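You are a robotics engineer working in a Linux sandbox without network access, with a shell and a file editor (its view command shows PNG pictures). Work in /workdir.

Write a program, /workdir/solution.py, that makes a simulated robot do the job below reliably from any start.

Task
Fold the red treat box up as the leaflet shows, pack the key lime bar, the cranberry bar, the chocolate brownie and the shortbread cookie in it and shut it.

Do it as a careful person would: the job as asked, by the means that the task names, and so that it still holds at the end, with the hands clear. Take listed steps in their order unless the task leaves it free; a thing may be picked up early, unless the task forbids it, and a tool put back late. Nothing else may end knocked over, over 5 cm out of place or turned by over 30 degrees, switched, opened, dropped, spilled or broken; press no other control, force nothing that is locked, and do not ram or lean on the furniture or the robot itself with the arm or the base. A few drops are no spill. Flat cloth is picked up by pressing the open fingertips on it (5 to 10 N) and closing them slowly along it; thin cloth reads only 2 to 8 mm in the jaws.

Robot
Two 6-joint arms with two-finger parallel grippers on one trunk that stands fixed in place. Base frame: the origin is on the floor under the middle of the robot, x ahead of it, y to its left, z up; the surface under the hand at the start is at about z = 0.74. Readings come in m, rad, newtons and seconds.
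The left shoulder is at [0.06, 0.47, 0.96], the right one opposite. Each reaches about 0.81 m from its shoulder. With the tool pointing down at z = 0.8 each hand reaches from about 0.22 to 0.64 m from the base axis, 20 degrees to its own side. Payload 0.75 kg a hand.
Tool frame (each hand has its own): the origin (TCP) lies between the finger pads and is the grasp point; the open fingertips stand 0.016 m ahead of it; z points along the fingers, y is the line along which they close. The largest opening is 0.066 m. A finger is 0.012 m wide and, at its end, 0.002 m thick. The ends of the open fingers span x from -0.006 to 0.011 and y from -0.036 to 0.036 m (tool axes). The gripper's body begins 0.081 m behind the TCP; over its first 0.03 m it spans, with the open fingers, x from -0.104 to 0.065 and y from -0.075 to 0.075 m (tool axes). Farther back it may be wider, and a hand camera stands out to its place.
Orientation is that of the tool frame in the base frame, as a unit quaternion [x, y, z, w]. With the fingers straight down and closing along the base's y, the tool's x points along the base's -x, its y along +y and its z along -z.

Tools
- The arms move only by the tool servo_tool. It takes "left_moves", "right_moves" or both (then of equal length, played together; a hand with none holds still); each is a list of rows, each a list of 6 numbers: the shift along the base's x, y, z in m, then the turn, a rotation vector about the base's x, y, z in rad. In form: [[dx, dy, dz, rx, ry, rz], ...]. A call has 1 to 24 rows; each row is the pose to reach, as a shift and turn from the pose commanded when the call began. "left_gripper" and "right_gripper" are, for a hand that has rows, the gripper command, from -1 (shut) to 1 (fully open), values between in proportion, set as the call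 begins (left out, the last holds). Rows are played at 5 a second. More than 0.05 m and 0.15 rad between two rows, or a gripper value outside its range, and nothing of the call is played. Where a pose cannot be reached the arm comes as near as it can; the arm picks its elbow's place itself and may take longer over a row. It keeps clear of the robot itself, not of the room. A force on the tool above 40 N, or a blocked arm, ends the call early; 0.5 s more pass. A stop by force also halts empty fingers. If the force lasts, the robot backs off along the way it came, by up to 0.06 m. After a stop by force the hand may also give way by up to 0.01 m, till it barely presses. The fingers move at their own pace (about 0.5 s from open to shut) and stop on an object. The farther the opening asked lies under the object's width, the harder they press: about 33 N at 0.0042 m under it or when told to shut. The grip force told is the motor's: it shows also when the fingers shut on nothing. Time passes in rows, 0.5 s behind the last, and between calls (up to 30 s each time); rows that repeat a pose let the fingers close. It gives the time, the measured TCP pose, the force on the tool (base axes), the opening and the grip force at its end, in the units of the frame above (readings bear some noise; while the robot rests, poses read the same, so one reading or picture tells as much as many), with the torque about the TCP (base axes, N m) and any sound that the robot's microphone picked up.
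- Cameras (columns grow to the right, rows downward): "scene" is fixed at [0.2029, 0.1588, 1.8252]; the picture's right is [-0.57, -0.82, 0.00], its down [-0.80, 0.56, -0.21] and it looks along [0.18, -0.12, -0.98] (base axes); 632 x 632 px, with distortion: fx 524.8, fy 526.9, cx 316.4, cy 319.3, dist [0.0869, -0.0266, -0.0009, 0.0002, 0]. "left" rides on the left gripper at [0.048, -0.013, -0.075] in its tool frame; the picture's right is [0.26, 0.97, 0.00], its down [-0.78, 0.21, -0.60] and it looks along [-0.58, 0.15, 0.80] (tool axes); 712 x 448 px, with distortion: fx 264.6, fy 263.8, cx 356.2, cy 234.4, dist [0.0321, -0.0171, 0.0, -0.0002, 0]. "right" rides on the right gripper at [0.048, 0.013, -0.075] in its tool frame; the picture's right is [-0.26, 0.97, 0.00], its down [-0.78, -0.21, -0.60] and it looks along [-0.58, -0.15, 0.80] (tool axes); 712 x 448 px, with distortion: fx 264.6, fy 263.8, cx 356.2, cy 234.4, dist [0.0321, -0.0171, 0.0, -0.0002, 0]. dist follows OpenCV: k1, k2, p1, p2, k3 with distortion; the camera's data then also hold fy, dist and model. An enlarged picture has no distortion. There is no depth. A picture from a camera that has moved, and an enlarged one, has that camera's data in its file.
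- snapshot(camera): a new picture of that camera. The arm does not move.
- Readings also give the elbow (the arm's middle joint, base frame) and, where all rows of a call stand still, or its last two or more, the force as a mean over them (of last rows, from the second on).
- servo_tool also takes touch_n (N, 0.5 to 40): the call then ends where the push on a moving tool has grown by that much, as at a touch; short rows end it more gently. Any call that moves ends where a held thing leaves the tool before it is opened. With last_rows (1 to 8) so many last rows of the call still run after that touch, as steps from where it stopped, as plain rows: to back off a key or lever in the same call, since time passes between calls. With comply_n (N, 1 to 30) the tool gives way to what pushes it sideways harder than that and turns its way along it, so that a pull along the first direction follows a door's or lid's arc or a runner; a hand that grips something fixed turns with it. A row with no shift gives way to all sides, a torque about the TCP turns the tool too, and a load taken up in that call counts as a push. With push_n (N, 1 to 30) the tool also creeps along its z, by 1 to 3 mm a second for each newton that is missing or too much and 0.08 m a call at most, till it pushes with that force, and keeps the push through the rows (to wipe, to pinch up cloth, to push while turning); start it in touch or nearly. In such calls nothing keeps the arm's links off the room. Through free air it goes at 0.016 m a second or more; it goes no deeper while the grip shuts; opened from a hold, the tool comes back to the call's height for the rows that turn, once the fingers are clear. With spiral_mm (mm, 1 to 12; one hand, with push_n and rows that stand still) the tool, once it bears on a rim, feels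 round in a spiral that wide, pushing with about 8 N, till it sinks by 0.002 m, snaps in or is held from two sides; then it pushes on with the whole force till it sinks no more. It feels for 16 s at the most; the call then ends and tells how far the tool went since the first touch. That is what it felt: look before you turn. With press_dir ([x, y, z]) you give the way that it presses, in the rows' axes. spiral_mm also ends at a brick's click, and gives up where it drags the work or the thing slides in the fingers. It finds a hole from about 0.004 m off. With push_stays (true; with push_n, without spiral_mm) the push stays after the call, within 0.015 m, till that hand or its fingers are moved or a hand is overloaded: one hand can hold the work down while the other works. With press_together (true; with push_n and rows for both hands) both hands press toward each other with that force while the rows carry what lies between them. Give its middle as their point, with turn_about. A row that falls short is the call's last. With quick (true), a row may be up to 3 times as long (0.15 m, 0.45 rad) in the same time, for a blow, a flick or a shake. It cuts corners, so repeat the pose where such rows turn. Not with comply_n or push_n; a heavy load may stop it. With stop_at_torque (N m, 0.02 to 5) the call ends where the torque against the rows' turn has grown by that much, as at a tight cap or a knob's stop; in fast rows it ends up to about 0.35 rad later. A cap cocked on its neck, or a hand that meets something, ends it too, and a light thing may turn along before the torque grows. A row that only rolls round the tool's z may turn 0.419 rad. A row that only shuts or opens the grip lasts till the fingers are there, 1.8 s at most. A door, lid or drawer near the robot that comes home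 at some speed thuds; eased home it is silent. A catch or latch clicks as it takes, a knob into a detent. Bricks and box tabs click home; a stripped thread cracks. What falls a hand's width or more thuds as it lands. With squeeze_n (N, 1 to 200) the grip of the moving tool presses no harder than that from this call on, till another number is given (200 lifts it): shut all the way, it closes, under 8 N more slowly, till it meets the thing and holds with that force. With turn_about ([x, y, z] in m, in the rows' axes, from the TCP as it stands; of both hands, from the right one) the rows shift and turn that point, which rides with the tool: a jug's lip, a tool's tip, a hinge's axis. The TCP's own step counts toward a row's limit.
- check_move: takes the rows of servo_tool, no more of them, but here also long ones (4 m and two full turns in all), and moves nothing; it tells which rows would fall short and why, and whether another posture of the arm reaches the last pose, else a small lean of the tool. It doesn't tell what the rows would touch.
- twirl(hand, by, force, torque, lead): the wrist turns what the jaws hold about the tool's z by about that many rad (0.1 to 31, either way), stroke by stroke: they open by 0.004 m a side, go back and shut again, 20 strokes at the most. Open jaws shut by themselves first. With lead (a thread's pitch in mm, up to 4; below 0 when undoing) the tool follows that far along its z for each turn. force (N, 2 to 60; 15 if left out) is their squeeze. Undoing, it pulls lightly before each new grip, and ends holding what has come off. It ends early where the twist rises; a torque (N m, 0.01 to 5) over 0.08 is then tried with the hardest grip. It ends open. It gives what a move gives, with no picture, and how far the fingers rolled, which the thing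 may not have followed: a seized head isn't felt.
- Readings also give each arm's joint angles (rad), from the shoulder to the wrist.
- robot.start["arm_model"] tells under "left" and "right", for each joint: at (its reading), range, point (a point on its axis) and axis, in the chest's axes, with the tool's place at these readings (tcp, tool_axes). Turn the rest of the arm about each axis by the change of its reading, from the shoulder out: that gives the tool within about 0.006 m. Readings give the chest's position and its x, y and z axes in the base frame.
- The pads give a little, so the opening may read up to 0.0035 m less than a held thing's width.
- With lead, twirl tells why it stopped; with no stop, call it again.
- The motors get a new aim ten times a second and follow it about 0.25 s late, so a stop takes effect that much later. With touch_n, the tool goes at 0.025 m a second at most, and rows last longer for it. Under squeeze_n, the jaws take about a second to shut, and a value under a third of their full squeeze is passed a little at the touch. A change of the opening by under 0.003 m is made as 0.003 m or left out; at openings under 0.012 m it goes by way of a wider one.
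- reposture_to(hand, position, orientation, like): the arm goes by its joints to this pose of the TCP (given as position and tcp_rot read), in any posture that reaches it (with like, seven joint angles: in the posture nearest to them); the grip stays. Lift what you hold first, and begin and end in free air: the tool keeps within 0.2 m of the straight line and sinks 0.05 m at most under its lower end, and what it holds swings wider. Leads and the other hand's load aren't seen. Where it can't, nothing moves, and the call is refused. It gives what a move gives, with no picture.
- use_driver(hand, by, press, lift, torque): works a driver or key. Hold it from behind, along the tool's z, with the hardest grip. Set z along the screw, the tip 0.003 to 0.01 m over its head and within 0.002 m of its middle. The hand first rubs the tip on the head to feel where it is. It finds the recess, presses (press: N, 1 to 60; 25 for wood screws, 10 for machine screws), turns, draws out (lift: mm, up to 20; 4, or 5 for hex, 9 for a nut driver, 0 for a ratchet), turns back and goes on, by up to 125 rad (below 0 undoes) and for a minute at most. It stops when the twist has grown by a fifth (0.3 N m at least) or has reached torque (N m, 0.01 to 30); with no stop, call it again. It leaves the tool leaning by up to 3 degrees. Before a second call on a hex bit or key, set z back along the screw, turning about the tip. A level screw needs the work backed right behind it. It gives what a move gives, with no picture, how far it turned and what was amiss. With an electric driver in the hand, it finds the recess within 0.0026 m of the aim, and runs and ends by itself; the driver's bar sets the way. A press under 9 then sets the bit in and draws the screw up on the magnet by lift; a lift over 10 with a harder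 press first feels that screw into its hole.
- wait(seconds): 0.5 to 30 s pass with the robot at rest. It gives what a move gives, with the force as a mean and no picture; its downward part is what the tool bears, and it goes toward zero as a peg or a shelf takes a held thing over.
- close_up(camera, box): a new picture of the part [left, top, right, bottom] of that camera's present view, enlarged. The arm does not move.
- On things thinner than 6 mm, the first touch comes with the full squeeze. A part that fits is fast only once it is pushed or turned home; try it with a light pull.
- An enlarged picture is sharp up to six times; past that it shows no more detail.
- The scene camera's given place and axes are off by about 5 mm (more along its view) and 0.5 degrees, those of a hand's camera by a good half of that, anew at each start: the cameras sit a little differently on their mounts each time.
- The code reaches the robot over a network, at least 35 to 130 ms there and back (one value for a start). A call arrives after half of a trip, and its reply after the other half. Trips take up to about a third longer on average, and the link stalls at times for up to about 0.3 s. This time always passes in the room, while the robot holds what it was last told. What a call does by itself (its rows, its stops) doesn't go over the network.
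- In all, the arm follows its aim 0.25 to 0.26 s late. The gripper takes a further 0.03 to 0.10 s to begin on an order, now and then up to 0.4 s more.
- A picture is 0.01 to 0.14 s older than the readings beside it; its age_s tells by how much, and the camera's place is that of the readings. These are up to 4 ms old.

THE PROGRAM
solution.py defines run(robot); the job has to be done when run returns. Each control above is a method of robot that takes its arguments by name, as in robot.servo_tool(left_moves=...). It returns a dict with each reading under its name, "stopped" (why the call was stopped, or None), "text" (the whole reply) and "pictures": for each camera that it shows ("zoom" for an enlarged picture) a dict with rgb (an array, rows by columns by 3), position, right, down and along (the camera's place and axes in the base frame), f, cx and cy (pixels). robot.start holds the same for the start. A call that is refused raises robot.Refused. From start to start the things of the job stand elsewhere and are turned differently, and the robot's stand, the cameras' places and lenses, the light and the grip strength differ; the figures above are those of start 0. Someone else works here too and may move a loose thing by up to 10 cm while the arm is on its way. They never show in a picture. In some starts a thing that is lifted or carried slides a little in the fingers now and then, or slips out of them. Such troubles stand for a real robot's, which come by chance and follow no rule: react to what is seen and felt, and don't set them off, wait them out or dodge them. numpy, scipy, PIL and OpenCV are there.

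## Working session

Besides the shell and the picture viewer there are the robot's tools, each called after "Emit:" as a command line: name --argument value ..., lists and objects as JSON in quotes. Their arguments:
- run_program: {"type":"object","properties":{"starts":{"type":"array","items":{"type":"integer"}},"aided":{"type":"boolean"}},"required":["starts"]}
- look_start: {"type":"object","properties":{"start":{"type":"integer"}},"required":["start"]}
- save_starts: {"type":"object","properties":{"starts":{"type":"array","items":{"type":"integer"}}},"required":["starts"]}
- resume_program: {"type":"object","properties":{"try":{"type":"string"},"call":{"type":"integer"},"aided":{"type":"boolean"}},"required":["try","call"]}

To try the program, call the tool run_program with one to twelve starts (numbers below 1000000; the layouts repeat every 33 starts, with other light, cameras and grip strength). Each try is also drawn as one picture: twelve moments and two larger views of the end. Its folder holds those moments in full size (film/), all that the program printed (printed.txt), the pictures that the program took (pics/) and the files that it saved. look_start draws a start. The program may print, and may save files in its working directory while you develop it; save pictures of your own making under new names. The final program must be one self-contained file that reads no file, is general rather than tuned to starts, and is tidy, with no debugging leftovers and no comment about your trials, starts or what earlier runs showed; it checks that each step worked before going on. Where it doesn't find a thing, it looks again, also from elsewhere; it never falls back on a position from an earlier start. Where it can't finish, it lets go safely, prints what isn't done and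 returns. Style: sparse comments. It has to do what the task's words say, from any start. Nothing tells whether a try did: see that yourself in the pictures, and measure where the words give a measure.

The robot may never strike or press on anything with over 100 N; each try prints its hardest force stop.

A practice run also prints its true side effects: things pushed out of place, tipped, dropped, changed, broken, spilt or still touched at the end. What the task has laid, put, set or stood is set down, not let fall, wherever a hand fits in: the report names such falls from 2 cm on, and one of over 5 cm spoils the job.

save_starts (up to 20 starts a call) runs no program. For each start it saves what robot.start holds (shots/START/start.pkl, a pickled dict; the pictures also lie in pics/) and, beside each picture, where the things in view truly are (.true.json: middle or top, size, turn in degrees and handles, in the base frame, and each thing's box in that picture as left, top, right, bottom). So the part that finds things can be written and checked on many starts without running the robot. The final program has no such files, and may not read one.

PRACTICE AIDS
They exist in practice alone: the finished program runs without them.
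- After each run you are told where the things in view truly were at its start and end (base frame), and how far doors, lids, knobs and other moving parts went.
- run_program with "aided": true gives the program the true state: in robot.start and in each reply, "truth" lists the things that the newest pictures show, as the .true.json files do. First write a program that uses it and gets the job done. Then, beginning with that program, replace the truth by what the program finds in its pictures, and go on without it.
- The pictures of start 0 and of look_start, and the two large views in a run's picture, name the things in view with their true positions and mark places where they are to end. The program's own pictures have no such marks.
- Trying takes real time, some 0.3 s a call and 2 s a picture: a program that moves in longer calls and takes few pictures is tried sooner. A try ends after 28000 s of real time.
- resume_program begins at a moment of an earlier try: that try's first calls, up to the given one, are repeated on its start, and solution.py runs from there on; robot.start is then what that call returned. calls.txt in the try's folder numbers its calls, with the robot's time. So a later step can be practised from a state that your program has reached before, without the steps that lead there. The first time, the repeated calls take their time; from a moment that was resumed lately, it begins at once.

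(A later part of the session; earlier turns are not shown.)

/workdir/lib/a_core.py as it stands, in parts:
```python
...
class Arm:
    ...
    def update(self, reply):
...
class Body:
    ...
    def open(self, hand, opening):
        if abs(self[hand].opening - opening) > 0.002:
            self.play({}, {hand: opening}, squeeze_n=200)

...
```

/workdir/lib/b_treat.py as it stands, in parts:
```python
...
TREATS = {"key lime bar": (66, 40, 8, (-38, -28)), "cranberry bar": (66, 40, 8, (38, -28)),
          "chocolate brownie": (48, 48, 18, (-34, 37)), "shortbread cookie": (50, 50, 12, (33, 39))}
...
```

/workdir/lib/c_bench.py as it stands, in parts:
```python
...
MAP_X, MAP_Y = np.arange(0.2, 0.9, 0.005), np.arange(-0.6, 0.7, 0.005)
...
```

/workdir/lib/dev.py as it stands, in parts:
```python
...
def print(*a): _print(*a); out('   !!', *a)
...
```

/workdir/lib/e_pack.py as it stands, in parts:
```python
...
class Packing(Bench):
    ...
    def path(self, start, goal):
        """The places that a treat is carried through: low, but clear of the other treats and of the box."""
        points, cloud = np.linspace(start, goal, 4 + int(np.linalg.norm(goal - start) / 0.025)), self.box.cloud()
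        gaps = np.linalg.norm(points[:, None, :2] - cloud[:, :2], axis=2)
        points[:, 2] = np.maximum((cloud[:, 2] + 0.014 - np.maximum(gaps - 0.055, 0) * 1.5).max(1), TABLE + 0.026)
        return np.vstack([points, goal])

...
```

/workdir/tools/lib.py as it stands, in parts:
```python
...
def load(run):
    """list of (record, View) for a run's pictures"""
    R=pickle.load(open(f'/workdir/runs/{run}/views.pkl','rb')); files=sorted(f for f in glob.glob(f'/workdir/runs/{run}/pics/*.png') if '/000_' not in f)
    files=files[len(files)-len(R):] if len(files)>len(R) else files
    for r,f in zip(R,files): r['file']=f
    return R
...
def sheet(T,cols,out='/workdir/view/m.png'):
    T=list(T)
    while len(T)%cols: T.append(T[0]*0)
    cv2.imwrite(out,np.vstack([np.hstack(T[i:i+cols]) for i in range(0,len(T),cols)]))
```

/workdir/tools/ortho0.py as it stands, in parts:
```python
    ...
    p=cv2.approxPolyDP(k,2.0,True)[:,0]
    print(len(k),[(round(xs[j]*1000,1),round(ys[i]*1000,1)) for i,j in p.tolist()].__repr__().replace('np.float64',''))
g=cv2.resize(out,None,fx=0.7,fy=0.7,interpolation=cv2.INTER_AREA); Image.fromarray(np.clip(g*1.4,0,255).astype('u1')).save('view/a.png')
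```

```bash
cd /workdir; cat lib/b_see.py; cat tools/lib.py; cat tools/trace.py
```

```text
# ---------------------------------------------------------------- the box and its pictures

TABLE, CARD = 0.74, 0.003
SIDES = {1: "near", -1: "far"}


def panel_table():
    """Name: parent, outward direction and distance of the crease, and outline on the flat blank (mm)."""
    def whole(half):
        return half + [(-x, y) for x, y in half[::-1]]

    panels = {
        "floor": (None, (0, 0), 0, whole([(86.5, -81.5), (86.5, 81.5)])),
        "front": ("floor", (0, -1), 81.5, whole([(86.5, -81.5), (86.5, -129.6)])),
        "top": ("front", (0, -1), 129.6, whole([(83.5, -129.6), (83.1, -136.4)])),
        "inner": ("top", (0, -1), 136.4, whole([(83.1, -136.4), (80.3, -181.3), (65.8, -181.3), (62.4, -184.4),
                                               (32.4, -184.4), (29.3, -181.3)])),
        "back": ("floor", (0, 1), 81.5, whole([(86.1, 81.5), (86.1, 129.5)])),
        "lid": ("back", (0, 1), 129.5, whole([(82.6, 129.5), (82.6, 282.7)])),
        "flap": ("lid", (0, 1), 282.7, whole([(76.6, 282.7), (64.8, 321.3)]))}
    for s, side in SIDES.items():
        for name, parent, way, crease, outline in (
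                ("side", "floor", (s, 0), 86.5, [(86.5, -78.1), (133.7, -78.1), (133.7, 78.1), (86.5, 78.1)]),
                ("front ear", side + " side", (0, -1), 78.1,
                 [(89.5, -78.1), (131.7, -78.1), (131.7, -117.5), (121.6, -137.1), (89.5, -137.1)]),
                ("back ear", side + " side", (0, 1), 78.1,
                 [(89.5, 78.1), (131.9, 78.1), (131.9, 112.3), (121.7, 132.7), (89.5, 132.7)]),
                ("wing", "lid", (s, 0), 81.9, [(82.6, 135.6), (89.5, 137.3), (97, 142), (105.6, 151.3), (113.5, 163.3),
                                               (121.3, 179), (121.3, 259), (82.6, 275.3)])):
            panels[f"{side} {name}"] = (parent, way, crease, [(s * x, y) for x, y in outline])
    return {name: (parent, np.array([*way, 0.0]), crease / 1000, np.array(outline) / 1000)
            for name, (parent, way, crease, outline) in panels.items()}


PANELS = panel_table()
NAMES = list(PANELS)


def label_map():
    labels = np.full((2400, 1200), -1, np.int16)
    for i, (_, _, _, outline) in enumerate(PANELS.values()):
        cv2.fillPoly(labels, [np.round((outline + [0.15, 0.25]) * 4000).astype(np.int32)], i)
    return labels


def edge_samples():
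    """Points on the panels' edges, the edges' directions, and the panels' numbers."""
    rows = []
    for i, (_, _, _, outline) in enumerate(PANELS.values()):
        for a, b in zip(outline, np.roll(outline, 1, 0)):
            length = np.linalg.norm(b - a)
            for part in np.arange(0.003, length - 0.0025, 0.004) / length:
                rows += [[*(a + (b - a) * part), z, *unit(b - a), 0, i] for z in (0, CARD)]
    rows = np.array(rows)
    return rows[:, :3], rows[:, 3:6], rows[:, 6].astype(int)


LABELS = label_map()
EDGE_POINTS, EDGE_WAYS, EDGE_PANELS = edge_samples()


class Box:
    """Place of the floor's middle, its axes (x to the near side, y to the lid) and the creases' angles."""

    def __init__(self, p, R, angles=None):
        self.p, self.R, self.angles = np.array(p, float), R, dict.fromkeys(NAMES, 0.0) | (angles or {})

    @property
    def yaw(self):
        return np.arctan2(self.R[1, 0], self.R[0, 0]) % (2 * np.pi)

    def at(self, x, y, z=0):
        return self.p + self.R @ [x, y, z] / 1000

    def way(self, x, y, z=0):
        return self.R @ np.array([x, y, z], float)

    def local(self, p):
        return (p - self.p) @ self.R * 1000

    def folded(self, angles):
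        return Box(self.p, self.R, self.angles | angles)

    def frames(self):
        """For each panel: its turn and shift from the flat blank, and its crease's axis and a point on it."""
        frames = {"floor": (self.R, self.p, None, None)}
        for name, (parent, way, crease, _) in list(PANELS.items())[1:]:
            R, t = frames[parent][:2]
            axis, pivot = cross(way, UP), way * crease + UP * CARD / 2
            turn = rot(axis * np.radians(self.angles[name]))
            frames[name] = (R @ turn, t + R @ (pivot - turn @ pivot), R @ axis, t + R @ pivot)
        return frames

    def slabs(self):
        """For each panel, the corners of its two faces."""
        return [np.vstack([np.c_[outline, np.full(len(outline), z)] for z in (0, CARD)]) @ R.T + t
                for (R, t, _, _), (_, _, _, outline) in zip(self.frames().values(), PANELS.values())]

    def cloud(self):
        """Points all over the card."""
        labels = LABELS[::20, ::20]
        return np.vstack([(np.argwhere(labels == i)[:, ::-1] * 0.005 - [0.15, 0.25]) @ R[:, :2].T + t
                          for i, (R, t, _, _) in enumerate(self.frames().values())])

    def hits(self, origin, rays):
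        """For each ray, the number of the first panel that it meets (or -1), and how many ray lengths away."""
        first, reach = np.full(len(rays), -1), np.full(len(rays), np.inf)
        for i, (R, t, _, _) in enumerate(self.frames().values()):
            start, ways = (origin - t) @ R, rays @ R
            for z in (0, CARD / 2, CARD):
                s = (z - start[2]) / (ways[:, 2] + 1e-12)
                cell = np.clip(np.round((start[:2] + s[:, None] * ways[:, :2] + [0.15, 0.25]) * 4000), 0, [1199, 2399])
                met = (LABELS[cell[:, 1].astype(int), cell[:, 0].astype(int)] == i) & (s > 0) & (s < reach)
                first[met], reach[met] = i, s[met]
        return first, reach


def redness(rgb):
    """About 0.75 on the red card, and about 0.1 on wood and on all that is grey."""
    logs = np.log(rgb + 6.0)
    return logs[..., 0] - 1.5 * logs[..., 1] + 0.5 * logs[..., 2]


def backdrop(rgb):
    """Where the colour is too warm or too bright to be the robot's."""
    return (np.log((rgb[..., 0] + 6) / (rgb[..., 2] + 6)) > 0.25) | (rgb.mean(-1) > 90)


def card_votes(rgb):
    """1 on the card, -1 beside it, and 0 where the robot may hide it."""
    return np.where(redness(rgb) > 0.42, 1, -1.0 * backdrop(rgb)).astype(np.float32)


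def painted(shape, hulls):
    """A picture that is 1 within the convex hull of each set of pixels."""
    mask = np.zeros(shape, np.uint8)
    for pixels in hulls:
        cv2.fillConvexPoly(mask, cv2.convexHull(np.round(pixels * 16).astype(np.int32)), 1, shift=4)
    return mask.astype(np.float32)


class View:
    """A picture and its camera."""

    def __init__(self, picture):
        self.picture = picture
        self.R = orthonormal(np.column_stack([picture[k] for k in ("right", "down", "along")]))
        self.p = np.array(picture["position"], float)
        self.rgb = cv2.GaussianBlur(picture["rgb"].astype(np.float32), (0, 0), 0.8)
        self.votes = card_votes(self.rgb)

    def project(self, points):
        """Pixels of points; far outside the picture for those behind the camera."""
        local, lens = (np.asarray(points) - self.p) @ self.R, self.picture
        x, y = np.moveaxis(local[..., :2] / np.maximum(local[..., 2:], 1e-4), -1, 0)
        k1, k2, p1, p2 = lens.get("dist", [0] * 4)[:4]
        r2 = np.minimum(x * x + y * y, 2.8 if lens["f"] < 400 else 1.2)
        gain = 1 + k1 * r2 + k2 * r2 * r2
        x, y = x * gain + 2 * p1 * x * y + p2 * (r2 + 2 * x * x), y * gain + p1 * (r2 + 2 * y * y) + 2 * p2 * x * y
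        pixels = np.stack([lens["f"] * x + lens["cx"], lens.get("fy", lens["f"]) * y + lens["cy"]], -1)
        return np.where(local[..., 2:] > 0.01, np.clip(pixels, -9999, 9999), -9999)

    def shows(self, pixels, margin=3):
        return np.all((pixels > margin) & (pixels < np.array(self.rgb.shape[1::-1]) - margin - 1), -1)

    def colours(self, pixels):
        return cv2.remap(self.rgb, *np.moveaxis(pixels.astype(np.float32), -1, 0), cv2.INTER_LINEAR)

    def silhouette(self, box):
        hulls = [self.project(corners) for corners in box.slabs()]
        return painted(self.votes.shape, [pixels for pixels in hulls if abs(pixels).max() < 2000])

    @cached_property
    def seams(self):
        """Thin lines across the red, as the card's cut edges make them."""
        red = np.clip(redness(cv2.GaussianBlur(self.picture["rgb"].astype(np.float32), (0, 0), 0.6)), 0.1, 0.8)
        return np.clip(cv2.morphologyEx(red, cv2.MORPH_BLACKHAT, np.ones((5, 5))) - 0.05, 0, 0.15).astype(np.float32)

    def seam(self, box, name):
        """How clearly the picture shows the upper cut edges of this panel."""
        R, t = box.frames()[name][:2]
        points = (EDGE_POINTS[EDGE_PANELS == NAMES.index(name)][::2] + UP * CARD / 2) @ R.T + t
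        points = points[(points[:, 2] > TABLE + 0.03) & (abs(box.local(points)[:, 0]) < 80)]
        seams = cv2.remap(self.seams, self.project([self.p, *points])[None].astype(np.float32), None, cv2.INTER_LINEAR)
        return seams.sum()

    def outline_misfit(self, box, reach):
        """Points of the box's silhouette with their outward normals, panels, pixels a metre,
        and how many pixels farther out the picture shows the edge (nan where it shows none)."""
        frames = list(box.frames().values())
        R, t = (np.array([f[k] for f in frames])[EDGE_PANELS] for k in (0, 1))
        points, ways = np.einsum("nij,nj->ni", R, EDGE_POINTS) + t, np.einsum("nij,nj->ni", R, EDGE_WAYS)
        keep = self.shows(self.project(points))
        points, ways, panels = points[keep], ways[keep], EDGE_PANELS[keep]
        rays = points - self.p
        normals = np.cross(rays, ways)
        normals /= np.linalg.norm(normals, axis=1)[:, None] + 1e-12
        wide = np.maximum(np.linalg.norm(rays, axis=1)[:, None] * 4 / self.picture["f"], 0.004)
        free = box.hits(self.p, np.vstack([rays + normals * by for by in (0.0005, wide, -0.0005, -wide)]))[0] < 0
        free = free.reshape(2, 2, -1).all(1)
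        keep = free[0] != free[1]
        points, ways, panels, normals = (a[keep] for a in (points, ways, panels, normals * (free[0] * 2 - 1)[:, None]))
        if not len(points):
            return points, normals, panels, np.zeros(0), np.zeros(0)
        pixels = self.project(points)
        across = (self.project(points + ways * 1e-4) - pixels)[:, ::-1] * [-1, 1]
        across /= np.linalg.norm(across, axis=1)[:, None] + 1e-12
        gains = ((self.project(points + normals * 1e-4) - pixels) * across).sum(1) * 1e4
        across, gains = across * np.sign(gains)[:, None], abs(gains)
        steps = np.arange(-reach - 3, reach + 3.1, 0.5)
        line = pixels[:, None] + steps[:, None] * across[:, None]
        colours = self.colours(line)
        red, signal = redness(colours), colours[..., 0] - 1.35 * colours[..., 1]
        valid = (red[:, :-12] > 0.45) & (red[:, 12:] < 0.4) & (backdrop(colours) & self.shows(line))[:, 12:]
        score = np.where(valid, signal[:, 4:-8] - signal[:, 8:-4], 0) * np.exp(-0.5 * (steps[6:-6] / reach) ** 2)
        best, rows = score.argmax(1), np.arange(len(points))
        near = best[:, None] + 6 + np.arange(-4, 5)
        slopes = np.maximum(signal[rows[:, None], near - 1] - signal[rows[:, None], near + 1], 0) ** 2 + 1e-9
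        misfit = (slopes * steps[near]).sum(1) / slopes.sum(1)
        return points, normals, panels, gains, np.where(score[rows, best] > 4, misfit, np.nan)


def robust_step(J, misfit, prior, behind, scale):
    """Least squares that heeds outliers less and less; gives the step, its information and the inliers."""
    step = np.zeros(len(prior))
    for width in scale * np.array([3, 2, 1.4, 1, 1, 1]):
        weights = 1 / (1 + ((misfit - J @ step) / width) ** 2) ** 2 / scale ** 2
        information = J.T @ (J * weights[:, None]) + np.diag(prior ** -2.0)
        step = np.linalg.solve(information, J.T @ (weights * misfit) + behind / prior ** 2)
    return step, information, abs(misfit - J @ step) < 1.5 * scale


def fit_view(view, box, reaches=(36, 28, 20, 12, 6, 4, 3, 3)):
    """Moves the view's camera till the box's outline fits. Gives the fit's information and its inliers."""
    information, inliers = np.zeros((6, 6)), np.zeros(0)
    for reach in reaches:
        points, normals, _, gains, misfit = view.outline_misfit(box, reach)
        found = np.isfinite(misfit)
        J = -np.hstack([normals, np.cross(points - view.p, normals)])[found] * gains[found, None]
        step, information, inliers = robust_step(J, misfit[found], np.repeat([0.004, 0.03], 3), 0, max(0.6, reach / 5))
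        view.p, view.R = view.p + step[:3], rot(step[3:]) @ view.R
    return information, int(inliers.sum())


def top_view(view, z, xs, ys):
    """The picture as seen from straight above on the plane z, and where that is within the picture."""
    pixels = view.project(np.stack(np.broadcast_arrays(xs[:, None], ys[None, :], z), -1))
    return view.colours(pixels), view.shows(pixels)


def find_box(views, box, turns):
    """The box shifted over the table, and turned by one of these angles, so that it best covers the red in the views.
    Also gives the share of it that was seen."""
    cell, span = 0.005, 100
    xs, ys = np.arange(-0.3, 1.2, cell), np.arange(-0.8, 0.9, cell)
    votes = [card_votes(colours) * seen for colours, seen in (top_view(view, TABLE + CARD, xs, ys) for view in views)]
    best = (-np.inf, None)
    for turn in np.radians(turns):
        probe, scores, area = Box(box.p, rot(UP * turn) @ box.R, box.angles), 0, 0
        for view, vote in zip(views, votes):
            shadows = [view.p + (corners - view.p) * (view.p[2] - TABLE - CARD) / (view.p[2] - corners[:, 2:])
                       for corners in probe.slabs()]
            shape = painted((2 * span + 1,) * 2, [(shadow - box.p)[:, 1::-1] / cell + span for shadow in shadows])
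            rim = cv2.dilate(shape, np.ones((7, 7))) - shape
            scores += cv2.matchTemplate(vote, shape, cv2.TM_CCORR) - cv2.matchTemplate(np.maximum(vote, 0), rim, cv2.TM_CCORR)
            area += shape.sum()
        i, j = np.unravel_index(scores.argmax(), scores.shape)
        if scores[i, j] / area > best[0]:
            best = (scores[i, j] / area, Box([xs[i + span], ys[j + span], TABLE], probe.R, box.angles))
    return best[1], best[0]


def mismatch(views, box):
    """The share of the box's silhouette in which the views show something else."""
    masks = [view.silhouette(box) > 0 for view in views]
    return sum((view.votes[mask] < 0).sum() for view, mask in zip(views, masks)) / (1 + sum(map(np.sum, masks)))


def gauge(views, box, name, low, high):
    """The angle of this crease that fits the views best; the present one where they cannot tell."""
    def fit(angle):
        trial = box.folded({name: angle})
        return sum((view.silhouette(trial) * view.votes).sum() for view in views) - abs(angle - box.angles[name]) * 0.6

    return max(range(low, high + 1, 3), key=fit)


def gauge_ear(views, box, name):
    """The angle at which the views best show a folded ear's cut edges, and how clearly they do."""
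    side = PANELS[name][0]
    clarity, angle = max((sum(view.seam(box.folded({name: angle, side: box.angles[side] - lean}), name) for view in views), angle)
                         for angle in range(56, 130, 2) for lean in (0, 2, 4, 6))
    return angle, clarity


def fit_box(views, box, creases=(), shift=0.01, turn=0.08, bend=15, reaches=(16, 10, 6, 4, 3, 3)):
    """The box moved on the table, and with these creases bent, so that its outline fits the views.
    Also gives the spread of x, y, yaw and the angles, and the number of inliers."""
    prior, moved = np.array([shift, shift, turn] + [bend] * len(creases), float), np.zeros(3 + len(creases))
    for reach in reaches:
        frames, rows, misfits = box.frames(), [], []
        for view in views:
            points, normals, panels, gains, misfit = view.outline_misfit(box, reach)
            columns = [normals[:, 0], normals[:, 1], np.cross(points - box.p, normals)[:, 2]]
            for name in creases:
                axis, pivot = frames[name][2:]
                columns.append(np.cross(points - pivot, normals) @ axis * np.radians(carried(name)[panels]))
            found = np.isfinite(misfit)
            rows.append((np.array(columns) * gains).T[found])
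            misfits.append(misfit[found])
        step, information, inliers = robust_step(np.vstack(rows), np.concatenate(misfits), prior, -moved,
                                                 max(1.0, reach / 4))
        moved += step
        box = Box(box.p + [*step[:2], 0], rot(UP * step[2]) @ box.R,
                  box.angles | {name: box.angles[name] + by for name, by in zip(creases, step[3:])})
    return box, np.sqrt(np.diag(np.linalg.inv(information))), int(inliers.sum())


def carried(crease):
    """For each panel, 1 if it moves with this crease."""
    def hangs_on(name):
        return name is not None and (name == crease or hangs_on(PANELS[name][0]))

    return np.array([float(hangs_on(name)) for name in NAMES])
import sys,pickle,numpy as np,cv2,glob,json,os
from PIL import Image
G={}; exec(compile(''.join(open(f'/workdir/lib/{n}.py').read() for n in ('a_core','b_see','b_treat','c_bench','d_fold','e_pack','f_job')),'solution.py','exec'),G); globals().update({k:v for k,v in G.items() if not k.startswith('__')})
np.set_printoptions(precision=4,suppress=True,linewidth=200)
TRUE = {'near side':'right side','far side':'left side','near front ear':'right front ear','far front ear':'left front ear','near back ear':'right back ear','far back ear':'left back ear','front':'front wall','top':'wall top','inner':'inner wall','back':'back wall','lid':'lid','flap':'lid flap','near wing':'right lid wing','far wing':'left lid wing'}
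def load(run):
    """list of (record, View) for a run's pictures"""
    R=pickle.load(open(f'/workdir/runs/{run}/views.pkl','rb')); files=sorted(f for f in glob.glob(f'/workdir/runs/{run}/pics/*.png') if '/000_' not in f)
    files=files[len(files)-len(R):] if len(files)>len(R) else files
    for r,f in zip(R,files): r['file']=f
    return R
def view_of(r):
    v=View(dict(r['lens'],rgb=np.array(Image.open(r['file']).convert('RGB')))); v.p,v.R=r['p'],r['R']; return v
def box_of(r): return Box(*r['box'][1:])
def true_angles(*rs):
    return {n:r['truth']['red treat box '+t]['now'] for r in rs for n,t in TRUE.items() if 'red treat box '+t in r['truth']}
def draw(v,box=None,k=1,col=(0,255,255),crop=None):
    im=cv2.resize(v.picture['rgb'][...,::-1],None,fx=k,fy=k,interpolation=cv2.INTER_CUBIC).copy()
    if box is not None:
        for s in box.slabs():
            px=v.project(s[:len(s)//2])
            if abs(px).max()<2000: cv2.polylines(im,[np.round(((px+0.5)*k-0.5)*16).astype(np.int32)],True,col,1,cv2.LINE_AA,4)
    if crop is not None:
        px=v.project(crop); c=px.mean(0); w=max(np.ptp(px,axis=0))/2+6; im=cv2.resize(cv2.getRectSubPix(im,(int(2*w*k),int(2*w*k)),tuple(map(float,c*k))),(380,380),interpolation=cv2.INTER_AREA)
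    return im
def sheet(T,cols,out='/workdir/view/m.png'):
    T=list(T)
    while len(T)%cols: T.append(T[0]*0)
    cv2.imwrite(out,np.vstack([np.hstack(T[i:i+cols]) for i in range(0,len(T),cols)]))
"""tools/trace.py RUN CK hand c0 c1 : tip positions in the box frame after each call"""
import sys; sys.path.insert(0,'/workdir/tools')
from lib import *
run,ck,hand,c0,c1=sys.argv[1:4]+[int(sys.argv[4]),int(sys.argv[5])]
d=pickle.load(open(f'/workdir/runs/{run}/ck_{ck}.pkl','rb')); L=pickle.load(open(f'/workdir/runs/{run}/log.pkl','rb'))
a=Arm.__new__(Arm); a.__dict__.update(d['arms'][hand]); box=Box(*d['box'][1:])
total=len(open(f'/workdir/runs/{run}/calls.txt').read().strip().split('\n')); first=total-len(L)
for i,(name,kw,r) in enumerate(L):
    n=first+i+1
    if c0<=n<=c1 and hand+'_position' in r:
        a.update(r); p=a.actual(); w=a.opening
        T={k:t['now'] for t in r.get('truth') or [] for k,v in TRUE.items() if t['name']=='red treat box '+v}
        print(n,name[:5],len(kw.get(hand+'_moves',[])),f'w{w*1000:.1f}',box.local(p.p-p.R[:,1]*w/2).round(0),box.local(p.p+p.R[:,1]*w/2).round(0),'F',(a.felt@box.R).round(0),r.get('heard') or '',(r.get('stopped') or '')[:40])
```

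```bash
cd /workdir; cat tools/dry3.py; cat tools/smoke.py; cat lib/b_treat.py; ls shots | tr '\n' ' '
```

```text
# kinematic clearance check with faked vision: dry3.py START [stage ...]
import sys,pickle,os,json,glob,numpy as np
from scipy.spatial import cKDTree
from scipy.spatial.transform import Rotation as Rot
G={}; exec(compile(''.join(open(f'/workdir/lib/{n}.py').read() for n in ('a_core','b_see','b_treat','c_bench','d_fold','e_pack','f_job')),'solution.py','exec'),G); globals().update({k:v for k,v in G.items() if not k.startswith('__')})
S=int(sys.argv[1]); st=pickle.load(open(f'/workdir/shots/{S}/start.pkl','rb')); T={}
for fn in glob.glob(f'/workdir/shots/{S}/pics/000_*.true.json'):
    d=json.load(open(fn)); T.update({t['name']:t for t in (d['things'] if isinstance(d,dict) else d)})
src=open('/workdir/tools/dry2.py').read(); exec(src[src.index('def grid'):src.index('class Fake')])
class Fake:
    Refused=RuntimeError; start=st; w={'left':0.066,'right':0.066}; t=0
    def reply(s):
        r=dict(st,clock=s.t,stopped=None,text='',heard='click click')
        for h,a in j.body.arms.items():
            p,R=a.chain(a.aim)[:2]; r[h+'_position']=list(p); r[h+'_tcp_rot']=list(Rot.from_matrix(R).as_quat()); r[h+'_joint angles']=list(np.insert(a.aim,2,0)); r[h+'_gripper_width']=s.w[h]
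        return r
    def reposture_to(s,hand,like,**k): j.body[hand].aim=np.delete(like,2); s.t+=2.5; return s.reply()
    def servo_tool(s,**k): s.t+=0.6+0.2*max(len(v) for n,v in k.items() if 'moves' in n); return s.reply()
    def wait(s,seconds): s.t+=seconds; return s.reply()
f=Fake(); j=Job(f); t=T['red treat box']; j.box=Box([*t['centre'][:2],0.74],rot(UP*np.radians(t['yaw'])))
W={n:Treat(n,[*T[n]['centre'][:2],0.74],np.radians(T[n]['yaw'])) for n in TREATS}; SC=View(st['pictures']['scene']); CUR=[None]
Bench.view=lambda s,*a:SC; Bench.locate=lambda s:None; Bench.survey=lambda s:(s.rest('right','left'),s.chart(SC),[s.chart(View(st['pictures'][h])) for h in HANDS])
def stands(s,n,a,*k): s.box.angles[n]=a; return True
Job.ear_angle=lambda s,n:s.box.angles[n]
if os.environ.get('SHIFT'):
    for h,a in j.body.arms.items(): a.shift=np.array(eval(os.environ['SHIFT']))*[1,INWARD[h],1]/1000
Bench.stands=stands; G['fit_view']=lambda *a:(None,0); cal=Bench.calibrate; Bench.calibrate=lambda s,h:cal(s,h) or True
def ft(v,n,*a,**k): CUR[0]=n; return Treat(n,W[n].p,W[n].yaw),0.9
G['find_treat']=ft; mt=Packing.move_treat
def move_treat(s,h,n,goal,way,angles,turn):
    print('   move',h,n[:3],W[n].p[:2].round(3),goal[:2].round(3),angles,round(np.degrees(turn))); mt(s,h,n,goal,way,angles,turn); W[n]=s.treats[n]
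Packing.move_treat=move_treat
dn=Packing.draw_nearer
def draw_nearer(s,h,t):
    dn(s,h,t); W[t.name]=Treat(t.name,t.p+unit((s.body[h].shoulder-t.p)*[1,1,0])*0.11,t.yaw); print('   drawn',t.name)
Packing.draw_nearer=draw_nearer
if os.environ.get("OFF"):
    db=Folding.drag_box; x,y,a=eval(os.environ["OFF"]); Job.in_place=lambda s,*k:getattr(s,"dragged",0)
    def drag(s): db(s); s.dragged=1; s.box=Box(PLACE.at(x,y),rot(UP*np.radians(a))@PLACE.R,s.box.angles)
    Folding.drag_box=drag
if os.environ.get("RETRY"):
    rf=Folding.roll_front; Folding.roll_front=lambda s:(rf(s),s.seat_tabs(),s.rest("left"),rf(s))
M={}; play0=Body.play
def note(k,v,info=''):
    if k not in M or v<M[k][0]: M[k]=(v,info)
def play(b,rows,grip=None,**o):
    for h,w in (grip or {}).items(): f.w[h]=W[CUR[0]].width if o.get('squeeze_n')==SQUEEZE else w+0.007 if 11<o.get('squeeze_n',0)<18 else w
    tag=sys._getframe(1); names=[]
    while tag and len(names)<4:
        if tag.f_code.co_name not in ('move','<module>','anchor','travel'): names.append(f'{tag.f_code.co_name}')
        tag=tag.f_back
    tag='<'.join(names[:2]); T=cKDTree(j.box.cloud()); C={h:cloud(h,f.w[h]) for h in HANDS}
    for i in range(0,max([len(r) for r in rows.values()]+[0]),2):
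        V={}
        for h in HANDS:
            a=b[h]; q=rows[h][min(i,len(rows[h])-1)][0] if h in rows else a.aim; p,R,_,pts=a.chain(q); p=p+a.shift; pts=pts+a.shift; body,fin=(c@R.T+p for c in C[h])
            fore=pts[2]+(pts[3]-pts[2])*np.linspace(0,1,16)[:,None]; V[h]=np.vstack([body,fin]),fore
            if h in rows:
                note('table',body[:,2].min()-0.74,tag); note('box',min(T.query(body)[0].min(),T.query(fore)[0].min()-0.035),tag); A=np.vstack([body,fin])
                if 'dry' in o: note('fingers',T.query(fin)[0].min(),tag)
                note('leaflet',(0.60+0.55*(A[:,2]-0.74)-A[:,0]).min(),tag); note('lim',np.minimum(q-a.range[:,0],a.range[:,1]-q).min()/1000*57.3,tag)
                note('shelf',0.56-A[:,1].max(),tag); low=A[A[:,2]<0.86]; note('platform',(low[:,0].min() if len(low) else 1)-0.2,tag)
                if 'dry' not in o: note('q4',abs(q[4])/1000*57.3,tag); prev=rows[h][min(i,len(rows[h])-1)-1][0] if 0<i else a.aim; note('-dq',-abs(q-prev).max()*57.3/1000,tag)
        (A,fa),(B,fb)=V['left'],V['right']; tb=cKDTree(B)
        note('hands',min(tb.query(A)[0].min(),tb.query(fa)[0].min()-0.035,cKDTree(A).query(fb)[0].min()-0.035),tag)
    if 'dry' not in o: return play0(b,rows,grip,**o)
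anchor0=Body.anchor
def anchor(b,h,q):
    a=b[h]; play(b,{h:[(a.aim+(q-a.aim)*t,np.zeros(3)) for t in np.linspace(0,1,20)[1:]]},dry=True); anchor0(b,h,q)
Body.anchor=anchor; Body.play=play
lim=dict(table=25,box=15,leaflet=-150,q4=15,lim=8,platform=20,hands=30,fingers=12,shelf=15); lim['-dq']=-17
for s in sys.argv[2:] or ('get_ready','fold_sides','fold_ears','fold_front','fold_lid','fold_back','pack','shut'):
    M.clear(); t0=f.t
    if s=='fold': j.box.angles|={n:90 for n in NAMES if n!='floor'}|dict(back=48,lid=0,flap=66); continue
    try: getattr(j,s)()
    except Trouble as e: print('TROUBLE',e)
    print(S,s,f'{f.t-t0:.0f}s',' '.join(f"{k}={v*1000:.0f}[{i}]" for k,(v,i) in M.items() if v*1000<lim[k]))
# runs solution.py against a fake robot that returns the start's pictures, to catch plain errors
import pickle,os,runpy,numpy as np,sys
os.chdir('/tmp'); G=runpy.run_path('/workdir/solution.py'); st=pickle.load(open('/workdir/shots/12/start.pkl','rb'))
class F:
    Refused=KeyError; start=st; n=0
    def __getattr__(s,name):
        def call(**k):
            s.n+=1
            if s.n>int(sys.argv[1]): raise SystemExit('enough')
            return dict(st,stopped=None,pictures=dict(st['pictures'],zoom=st['pictures']['scene']))
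        return call
G['run'](F())


# ---------------------------------------------------------------- the treats in pictures

# Colours against the wood's, as the logarithms of red over green, blue over green, and green.
SHADES = {"wood": (0, 0, 0), "card": (0.52, 0.33, -0.46), "grey": (-0.32, 0.44, -0.3), "jam": (0.28, -0.66, 0.04),
          "key lime bar": (-0.37, -0.21, 0.6), "cranberry bar": (0.52, 0.53, -0.68),
          "chocolate brownie": (-0.05, 0.28, -0.6), "shortbread cookie": (-0.13, 0, 0.39)}
# Length, width, the depth of the coloured layer, and the place in the box (mm).
TREATS = {"key lime bar": (66, 40, 8, (-38, -28)), "cranberry bar": (66, 40, 8, (38, -28)),
          "chocolate brownie": (48, 48, 18, (-34, 37)), "shortbread cookie": (50, 50, 12, (33, 39))}
TALL = 0.018


class Treat:
    """Place of the middle of a treat's foot, and the heading of its length (rad)."""

    def __init__(self, name, p, yaw=0.0):
        self.name, self.p, self.yaw = name, np.array(p, float), yaw
        self.length, self.width, self.layer = np.array(TREATS[name][:3]) / 1000
        self.round = "cookie" in name

    def outline(self, margin=0.0):
        if self.round:
            around = np.arange(0, 360, 15)
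            return self.p[:2] + np.c_[cos(around), sin(around)] * (self.width / 2 + margin)
        corners = np.array([[1, 1], [-1, 1], [-1, -1], [1, -1]]) * (np.array([self.length, self.width]) / 2 + margin)
        return self.p[:2] + corners @ rot(UP * self.yaw)[:2, :2].T


def log_colours(rgb):
    logs = np.log(rgb + 6.0)
    return np.stack([logs[..., 0] - logs[..., 1], logs[..., 2] - logs[..., 1], logs[..., 1]], -1)


def wood_colour(view):
    colours, seen = top_view(view, TABLE, np.arange(0.3, 0.7, 0.005), np.arange(-0.42, 0.5, 0.005))
    logs = log_colours(colours[seen])
    wooden = (abs(logs[:, 0] - 0.28) < 0.15) & (abs(logs[:, 1] + 0.42) < 0.2)
    return np.median(logs[wooden], 0) if wooden.sum() > 50 else np.array([0.29, -0.4, 4.5])


def shares(colours, wood):
    """For each of the shades, how likely each pixel is to be of it."""
    logs = log_colours(colours) - wood
    fits = {name: np.exp(-0.5 * (((logs - shade) / [0.07, 0.11, 1.5 if name == "grey" else 0.33]) ** 2).sum(-1))
            for name, shade in SHADES.items()}
    total = sum(fits.values()) + 0.004
    return {name: (fit / total).astype(np.float32) for name, fit in fits.items()}


def stencil(outline, cell, span):
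    """The convex hull of these points around (0, 0) as a picture."""
    mask = np.zeros((2 * span + 1,) * 2, np.uint8)
    hull = cv2.convexHull(np.round((outline[:, ::-1] / cell + span) * 16).astype(np.int32))
    return cv2.fillConvexPoly(mask, hull, 255, cv2.LINE_AA, 4).astype(np.float32) / 255


def match_treat(view, name, box, low, high, z, cell, yaws):
    """The best match for the treat with its middle between these corners, and its score (up to 1)."""
    span = int(0.065 / cell)
    xs, ys = (np.arange(a / cell - span, b / cell + span) * cell for a, b in zip(low, high))
    colours, seen = top_view(view, z + TALL, xs, ys)
    share, probe = shares(colours, wood_colour(view)), Treat(name, np.zeros(3))
    # Red away from the box is not card.
    pixels = view.project(np.stack(np.broadcast_arrays(xs[:, None], ys[None, :], z + TALL), -1)).astype(np.float32)
    stray = share["card"] * (cv2.remap(cv2.dilate(view.silhouette(box), np.ones((7, 7))), pixels, None, cv2.INTER_NEAREST) == 0)
    share["card"], share["cranberry bar"] = share["card"] - stray, share["cranberry bar"] + stray
    blue = np.log(colours[..., 2] + 6)
    icing = cv2.morphologyEx(blue, cv2.MORPH_TOPHAT, np.ones((int(0.006 / cell) * 2 + 1,) * 2)) > 0.22
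    topping = (share["jam"] if probe.round else icing.astype(np.float32)) * seen
    body, ground = share[name] * seen, (share["wood"] + share["card"]) * seen
    votes = np.maximum(body, topping * 0.6) - ground * (1 - topping)
    middle = (np.array(low) + high) / 2
    smear = (view.p[:2] - middle) / (view.p[2] - z) * probe.layer * (cell < 0.002)
    best = (-np.inf, None)
    for probe.yaw in [0.0] if probe.round else yaws:
        core, inside, outside = (stencil(np.vstack([probe.outline(margin), probe.outline(margin) + smear * (margin >= 0)]),
                                         cell, span) for margin in (-0.016 if probe.round else -0.009, 0, 0.014))
        rim = outside - inside
        sums = [cv2.matchTemplate(image, shape / shape.sum(), cv2.TM_CCORR) for image, shape in (
            (votes, inside), (body, rim), (body, inside), (ground, rim), (topping, core))]
        scores = sums[0] - sums[1] * rim.sum() / inside.sum()
        if cell > 0.002:
            scores *= np.minimum(sums[2] * 2.5, 1) * np.minimum(sums[3] * 2, 1) * np.minimum(0.55 + sums[4] * 3, 1)
        if probe.round:
            # In shadow the cookie is as dark as the wood, but its dot of jam still shows.
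            around = cv2.matchTemplate(topping, (inside - core) / (inside - core).sum(), cv2.TM_CCORR)
            scores = np.maximum(scores, 0) * 0.6 + sums[4] - 3 * around
        i, j = np.unravel_index(scores.argmax(), scores.shape)
        if scores[i, j] > best[0]:
            best = (scores[i, j], Treat(name, [xs[i + span], ys[j + span], z], probe.yaw))
    return best[1], best[0]


def find_treat(view, name, box, near=None, reach=0.14, z=TABLE):
    """The treat in this view, within reach of a place or anywhere on the table, and how sure that is (0 to 1)."""
    low, high = ((0.22, -0.52), (0.86, 0.62)) if near is None else (near[:2] - reach, near[:2] + reach)
    treat, score = match_treat(view, name, box, low, high, z, 0.003, np.radians(np.arange(0, 180, 15)))
    yaws = treat.yaw + np.radians(np.arange(-24, 25, 3))
    return match_treat(view, name, box, treat.p[:2] - 0.016, treat.p[:2] + 0.016, z, 0.001, yaws)[0], score
0 1 10 11 12 13 14 15 16 17 18 19 2 3 4 5 6 7 8 9 
```

```bash
cd /workdir; python3 - <<'E'
import cv2,glob,numpy as np
T=[cv2.resize(cv2.imread(glob.glob(f'shots/{s}/pics/*scene.png')[0]),(480,480)) for s in (2,7,11,14,17,19)]
cv2.imwrite('view/m.png',np.vstack([np.hstack(T[:3]),np.hstack(T[3:])]))
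E
python3 - <<'E'
import pickle,numpy as np
for s in range(20):
    d=pickle.load(open(f'/workdir/shots/{s}/start.pkl','rb')); print(s,np.round(d['left_position'],3),np.round(d['left_tcp_rot'],2),np.round(d['right_position'],3),np.round(d['right_tcp_rot'],2))
E
```

```text
0 [0.457 0.389 1.03 ] [ 0.    1.    0.   -0.01] [ 0.349 -0.039  1.   ] [-0.    1.   -0.01 -0.01]
1 [0.344 0.239 1.056] [ 0.    1.    0.01 -0.01] [ 0.35  -0.025  0.991] [-0.    1.   -0.01 -0.01]
2 [0.402 0.438 1.038] [ 0.    1.    0.   -0.01] [0.287 0.01  1.038] [-0.    1.   -0.01 -0.  ]
3 [0.368 0.395 0.98 ] [ 0.    1.    0.   -0.01] [ 0.287 -0.011  0.995] [-0.    1.   -0.01 -0.  ]
4 [0.401 0.296 0.986] [ 0.    1.    0.   -0.01] [ 0.286 -0.035  1.065] [-0.    1.   -0.01 -0.01]
5 [0.351 0.3   1.047] [ 0.    1.    0.   -0.01] [ 0.281 -0.065  1.041] [-0.    1.   -0.01 -0.01]
6 [0.394 0.315 1.036] [ 0.    1.    0.   -0.01] [ 0.349 -0.04   0.983] [-0.    1.   -0.01 -0.01]
7 [0.339 0.339 1.023] [ 0.    1.    0.   -0.01] [0.285 0.024 0.961] [-0.    1.   -0.01 -0.  ]
8 [0.414 0.389 0.966] [ 0.    1.    0.   -0.01] [ 0.346 -0.06   0.97 ] [-0.    1.   -0.01 -0.01]
9 [0.413 0.374 0.996] [ 0.    1.    0.   -0.01] [ 0.349 -0.038  0.966] [-0.    1.   -0.01 -0.01]
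10 [0.479 0.327 0.966] [ 0.    1.    0.   -0.01] [ 0.287 -0.012  0.942] [-0.    1.   -0.01 -0.  ]
11 [0.466 0.32  0.977] [ 0.    1.    0.   -0.01] [ 0.35  -0.018  0.97 ] [-0.    1.   -0.01 -0.01]
12 [0.368 0.282 0.966] [ 0.    1.    0.   -0.01] [ 0.285 -0.038  1.068] [-0.    1.   -0.01 -0.  ]
13 [0.443 0.4   1.031] [ 0.    1.    0.   -0.01] [ 0.286 -0.033  1.067] [-0.    1.   -0.01 -0.  ]
14 [0.389 0.303 0.986] [ 0.    1.    0.   -0.01] [ 0.35  -0.003  0.973] [-0.    1.   -0.01 -0.01]
15 [0.432 0.331 1.06 ] [ 0.    1.    0.   -0.01] [ 0.349 -0.046  1.027] [-0.    1.   -0.01 -0.01]
16 [0.416 0.342 0.984] [ 0.    1.    0.   -0.01] [0.286 0.002 0.942] [-0.    1.   -0.01 -0.01]
17 [0.326 0.337 1.02 ] [ 0.    1.    0.   -0.01] [ 0.283 -0.053  1.053] [-0.    1.   -0.01 -0.01]
18 [0.405 0.395 1.051] [ 0.    1.    0.   -0.01] [ 0.287 -0.016  1.044] [-0.    1.   -0.01 -0.  ]
19 [0.326 0.263 1.064] [ 0.    1.    0.01 -0.01] [ 0.287 -0.018  1.01 ] [-0.    1.   -0.01 -0.01]
```

View /workdir/view/m.png

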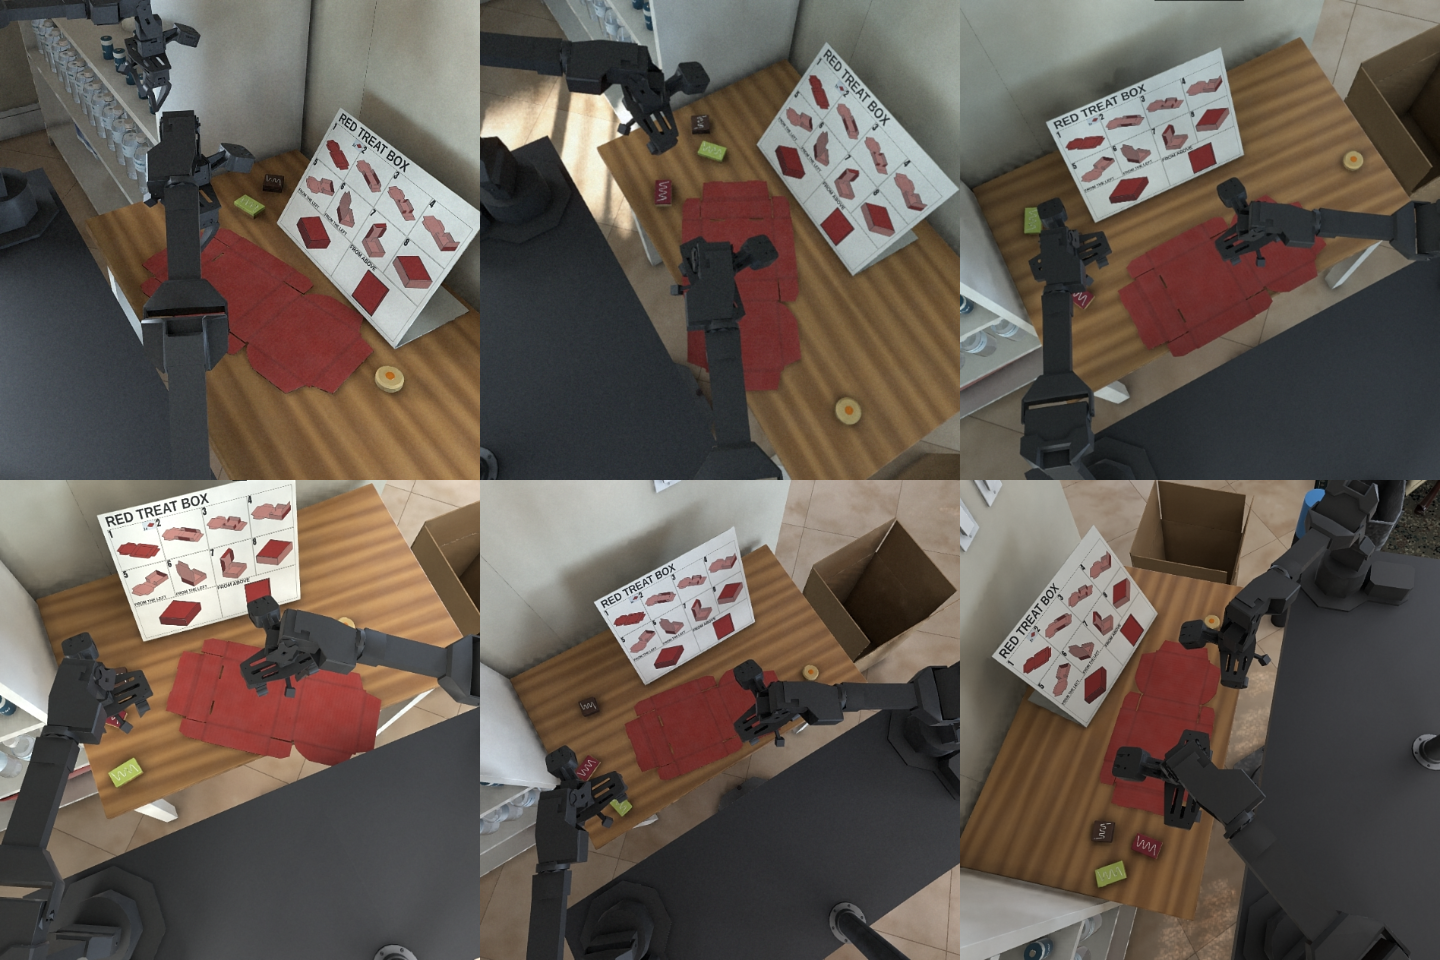

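```bash
cd /workdir; sed -n '/def grid/,/class Fake/p' tools/dry2.py; cat > /tmp/e.py <<'E'
import sys; sys.path.insert(0,'/workdir/tools')
from lib import *
T=[]
for f in sorted(glob.glob('/workdir/runs/05[67]_start*/ck_fold_sides.pkl')):
    d=pickle.load(open(f,'rb')); t=d['table']
    band=t[(MAP_X>0.40)&(MAP_X<0.60)].mean(0); print(f.split('/')[-2],' '.join(f'{y:.2f}:{b:.1f}' for y,b in zip(MAP_Y[::2],band[::2]) if 0.395<y<0.63))
    im=cv2.cvtColor(t[::-1,::-1]*255,cv2.COLOR_GRAY2BGR); im[:,int((0.695-0.48)/0.005)]=(0,0,255); T.append(cv2.resize(im,None,fx=1.5,fy=1.5))
sheet(T,3)
for s in range(20):
    D={}
    for fn in glob.glob(f'/workdir/shots/{s}/pics/000_*.true.json'):
        d=json.load(open(fn)); D.update({t['name']:t for t in (d['things'] if isinstance(d,dict) else d)})
    print(s,[(n[:3],*np.round(D[n]['centre'][:2],2),round(D[n]['yaw'])) for n in TREATS if n in D and abs(D[n]['centre'][1])>0.33])
E
python3 /tmp/e.py | sed 's/np.float64//g'
```

```text
def grid(x,y,z,s=8):
    a=[np.linspace(l,h,max(2,int((h-l)/s)+1)) for l,h in (x,y,z)]; P=np.stack(np.meshgrid(*a,indexing='ij'),-1).reshape(-1,3)
    return P[np.any((P==[x[0],y[0],z[0]])|(P==[x[1],y[1],z[1]]),1)]
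def cloud(h,w):
    c=-13 if h=='left' else 13
    body=np.vstack([grid((-16,22),(-76,76),(-98,-71)),grid((45,64),(c-12,c+12),(-92,-72),6),grid((20,50),(c-3,c+3),(-92,-84)),grid((-110,-62),(-23,23),(-137,-92)),grid((-62,-25),(-23,23),(-137,-110)),grid((-28,35),(-35,35),(-215,-98),12)])
    F=[]
    for z in np.linspace(16.5,-71,20):
        xl,xh=np.interp(-z,[-16.5,48,71],[0,-25,-20]),np.interp(-z,[-16.5,38,50,71],[9,22,30,22]); yi,yo=max(0,8-z)*0.087,np.interp(-z,[-16.5,35,55],[2,23,26])
        F+=[[x,s*(w*500+y),z] for s in (1,-1) for x in np.linspace(xl,xh,5) for y in (yi,(yi+yo)/2,yo)]
    return body/1000,np.array(F)/1000
def boxcloud(box):
    out=[]
    for i,(R,t,_,_) in enumerate(box.frames().values()):
        ij=np.argwhere(LABELS[::16,::16]==i)[:,::-1]*16/4000-[0.15,0.25]; P=np.vstack([np.c_[ij,np.full(len(ij),0.0015)],EDGE_POINTS[EDGE_PANELS==i]]); out.append(P@R.T+t)
    return np.vstack(out)
class Fake:
056_start1 0.40:1.0 0.41:1.0 0.42:1.0 0.43:1.0 0.44:1.0 0.45:1.0 0.46:1.0 0.47:1.0 0.48:1.0 0.49:0.0 0.50:0.0 0.51:0.0 0.52:0.0 0.53:0.0 0.54:0.0 0.55:0.0 0.56:0.0 0.57:0.0 0.58:0.0 0.59:0.0 0.60:0.0 0.61:0.0 0.62:0.0
056_start10 0.40:1.0 0.41:1.0 0.42:1.0 0.43:1.0 0.44:1.0 0.45:1.0 0.46:1.0 0.47:1.0 0.48:1.0 0.49:0.9 0.50:0.0 0.51:0.0 0.52:0.0 0.53:0.0 0.54:0.0 0.55:0.0 0.56:0.0 0.57:0.0 0.58:0.0 0.59:0.0 0.60:0.0 0.61:0.0 0.62:0.0
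056_start4 0.40:1.0 0.41:1.0 0.42:1.0 0.43:1.0 0.44:1.0 0.45:1.0 0.46:1.0 0.47:1.0 0.48:1.0 0.49:0.0 0.50:0.0 0.51:0.0 0.52:0.0 0.53:0.0 0.54:0.0 0.55:0.0 0.56:0.0 0.57:0.0 0.58:0.0 0.59:0.0 0.60:0.0 0.61:0.0 0.62:0.0
056_start5 0.40:1.0 0.41:1.0 0.42:1.0 0.43:1.0 0.44:1.0 0.45:1.0 0.46:1.0 0.47:1.0 0.48:0.1 0.49:0.0 0.50:0.0 0.51:0.0 0.52:0.0 0.53:0.0 0.54:0.0 0.55:0.0 0.56:0.0 0.57:0.0 0.58:0.0 0.59:0.0 0.60:0.0 0.61:0.0 0.62:0.0
056_start7 0.40:1.0 0.41:1.0 0.42:1.0 0.43:1.0 0.44:1.0 0.45:1.0 0.46:1.0 0.47:1.0 0.48:1.0 0.49:1.0 0.50:1.0 0.51:1.0 0.52:1.0 0.53:1.0 0.54:1.0 0.55:1.0 0.56:1.0 0.57:1.0 0.58:1.0 0.59:1.0 0.60:0.8 0.61:0.0 0.62:0.0
057_start10 0.40:1.0 0.41:1.0 0.42:1.0 0.43:1.0 0.44:1.0 0.45:1.0 0.46:1.0 0.47:1.0 0.48:1.0 0.49:1.0 0.50:0.0 0.51:0.0 0.52:0.0 0.53:0.0 0.54:0.0 0.55:0.0 0.56:0.0 0.57:0.0 0.58:0.0 0.59:0.0 0.60:0.0 0.61:0.0 0.62:0.0
057_start16 0.40:1.0 0.41:1.0 0.42:1.0 0.43:1.0 0.44:1.0 0.45:1.0 0.46:1.0 0.47:1.0 0.48:1.0 0.49:0.7 0.50:0.7 0.51:0.0 0.52:0.0 0.53:0.0 0.54:0.0 0.55:0.0 0.56:0.0 0.57:0.0 0.58:0.0 0.59:0.0 0.60:0.0 0.61:0.0 0.62:0.0
057_start7 0.40:1.0 0.41:1.0 0.42:1.0 0.43:1.0 0.44:1.0 0.45:1.0 0.46:1.0 0.47:1.0 0.48:1.0 0.49:1.0 0.50:1.0 0.51:1.0 0.52:1.0 0.53:1.0 0.54:1.0 0.55:0.9 0.56:1.0 0.57:1.0 0.58:1.0 0.59:1.0 0.60:0.7 0.61:0.0 0.62:0.0
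057_start8 0.40:1.0 0.41:1.0 0.42:1.0 0.43:1.0 0.44:1.0 0.45:1.0 0.46:1.0 0.47:1.0 0.48:1.0 0.49:0.0 0.50:0.0 0.51:0.0 0.52:0.0 0.53:0.0 0.54:0.0 0.55:0.0 0.56:0.0 0.57:0.0 0.58:0.0 0.59:0.0 0.60:0.0 0.61:0.0 0.62:0.0
057_start9 0.40:1.0 0.41:1.0 0.42:1.0 0.43:1.0 0.44:1.0 0.45:1.0 0.46:1.0 0.47:1.0 0.48:1.0 0.49:0.0 0.50:0.0 0.51:0.0 0.52:0.0 0.53:0.0 0.54:0.0 0.55:0.0 0.56:0.0 0.57:0.0 0.58:0.0 0.59:0.0 0.60:0.0 0.61:0.0 0.62:0.0
0 [('key', (0.42), (0.36), 121), ('cra', (0.52), (0.39), 125), ('cho', (0.64), (0.37), 21), ('sho', (0.35), (-0.41), 43)]
1 [('cra', (0.42), (0.39), 131), ('cho', (0.58), (0.4), -86)]
2 [('cra', (0.45), (0.4), -112), ('cho', (0.68), (0.38), 140)]
3 [('key', (0.35), (0.38), -109), ('cra', (0.61), (0.51), -165), ('cho', (0.4), (0.47), -91)]
4 [('key', (0.5), (0.33), 45), ('cra', (0.41), (0.37), 170), ('cho', (0.6), (0.36), 66), ('sho', (0.34), (-0.37), -118)]
5 [('cho', (0.64), (0.38), -14)]
6 [('key', (0.36), (0.38), -28), ('cra', (0.62), (0.35), -22), ('cho', (0.52), (0.34), -155)]
7 [('key', (0.52), (0.42), 129), ('cra', (0.35), (0.37), 61), ('cho', (0.54), (0.51), 63)]
8 [('key', (0.39), (0.4), 138), ('sho', (0.38), (-0.36), 59)]
9 [('key', (0.61), (0.35), -46), ('cra', (0.52), (0.33), -16), ('cho', (0.4), (0.41), -63)]
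10 [('cra', (0.48), (0.35), 171), ('cho', (0.63), (0.4), 119), ('sho', (0.6), (-0.37), 83)]
11 [('key', (0.71), (0.38), -25), ('cra', (0.49), (0.36), 27), ('sho', (0.48), (-0.4), 127)]
12 [('cho', (0.6), (0.34), 108), ('sho', (0.58), (-0.34), 141)]
13 [('key', (0.42), (0.39), 129), ('cra', (0.66), (0.36), 47)]
14 [('key', (0.35), (0.37), -80), ('cra', (0.5), (0.36), 48)]
15 [('key', (0.39), (0.34), 65), ('cra', (0.31), (0.42), 56), ('sho', (0.47), (-0.33), -168)]
16 [('key', (0.36), (0.35), 153), ('cra', (0.52), (0.35), -73), ('cho', (0.46), (0.43), 91)]
17 [('key', (0.35), (0.37), -166), ('cra', (0.49), (0.4), -63), ('sho', (0.39), (-0.34), -111)]
18 [('key', (0.43), (0.47), -144), ('cra', (0.33), (0.4), -169), ('cho', (0.59), (0.35), 123)]
19 [('key', (0.48), (0.43), 30), ('cra', (0.42), (0.36), -8), ('cho', (0.53), (0.35), -82)]
```

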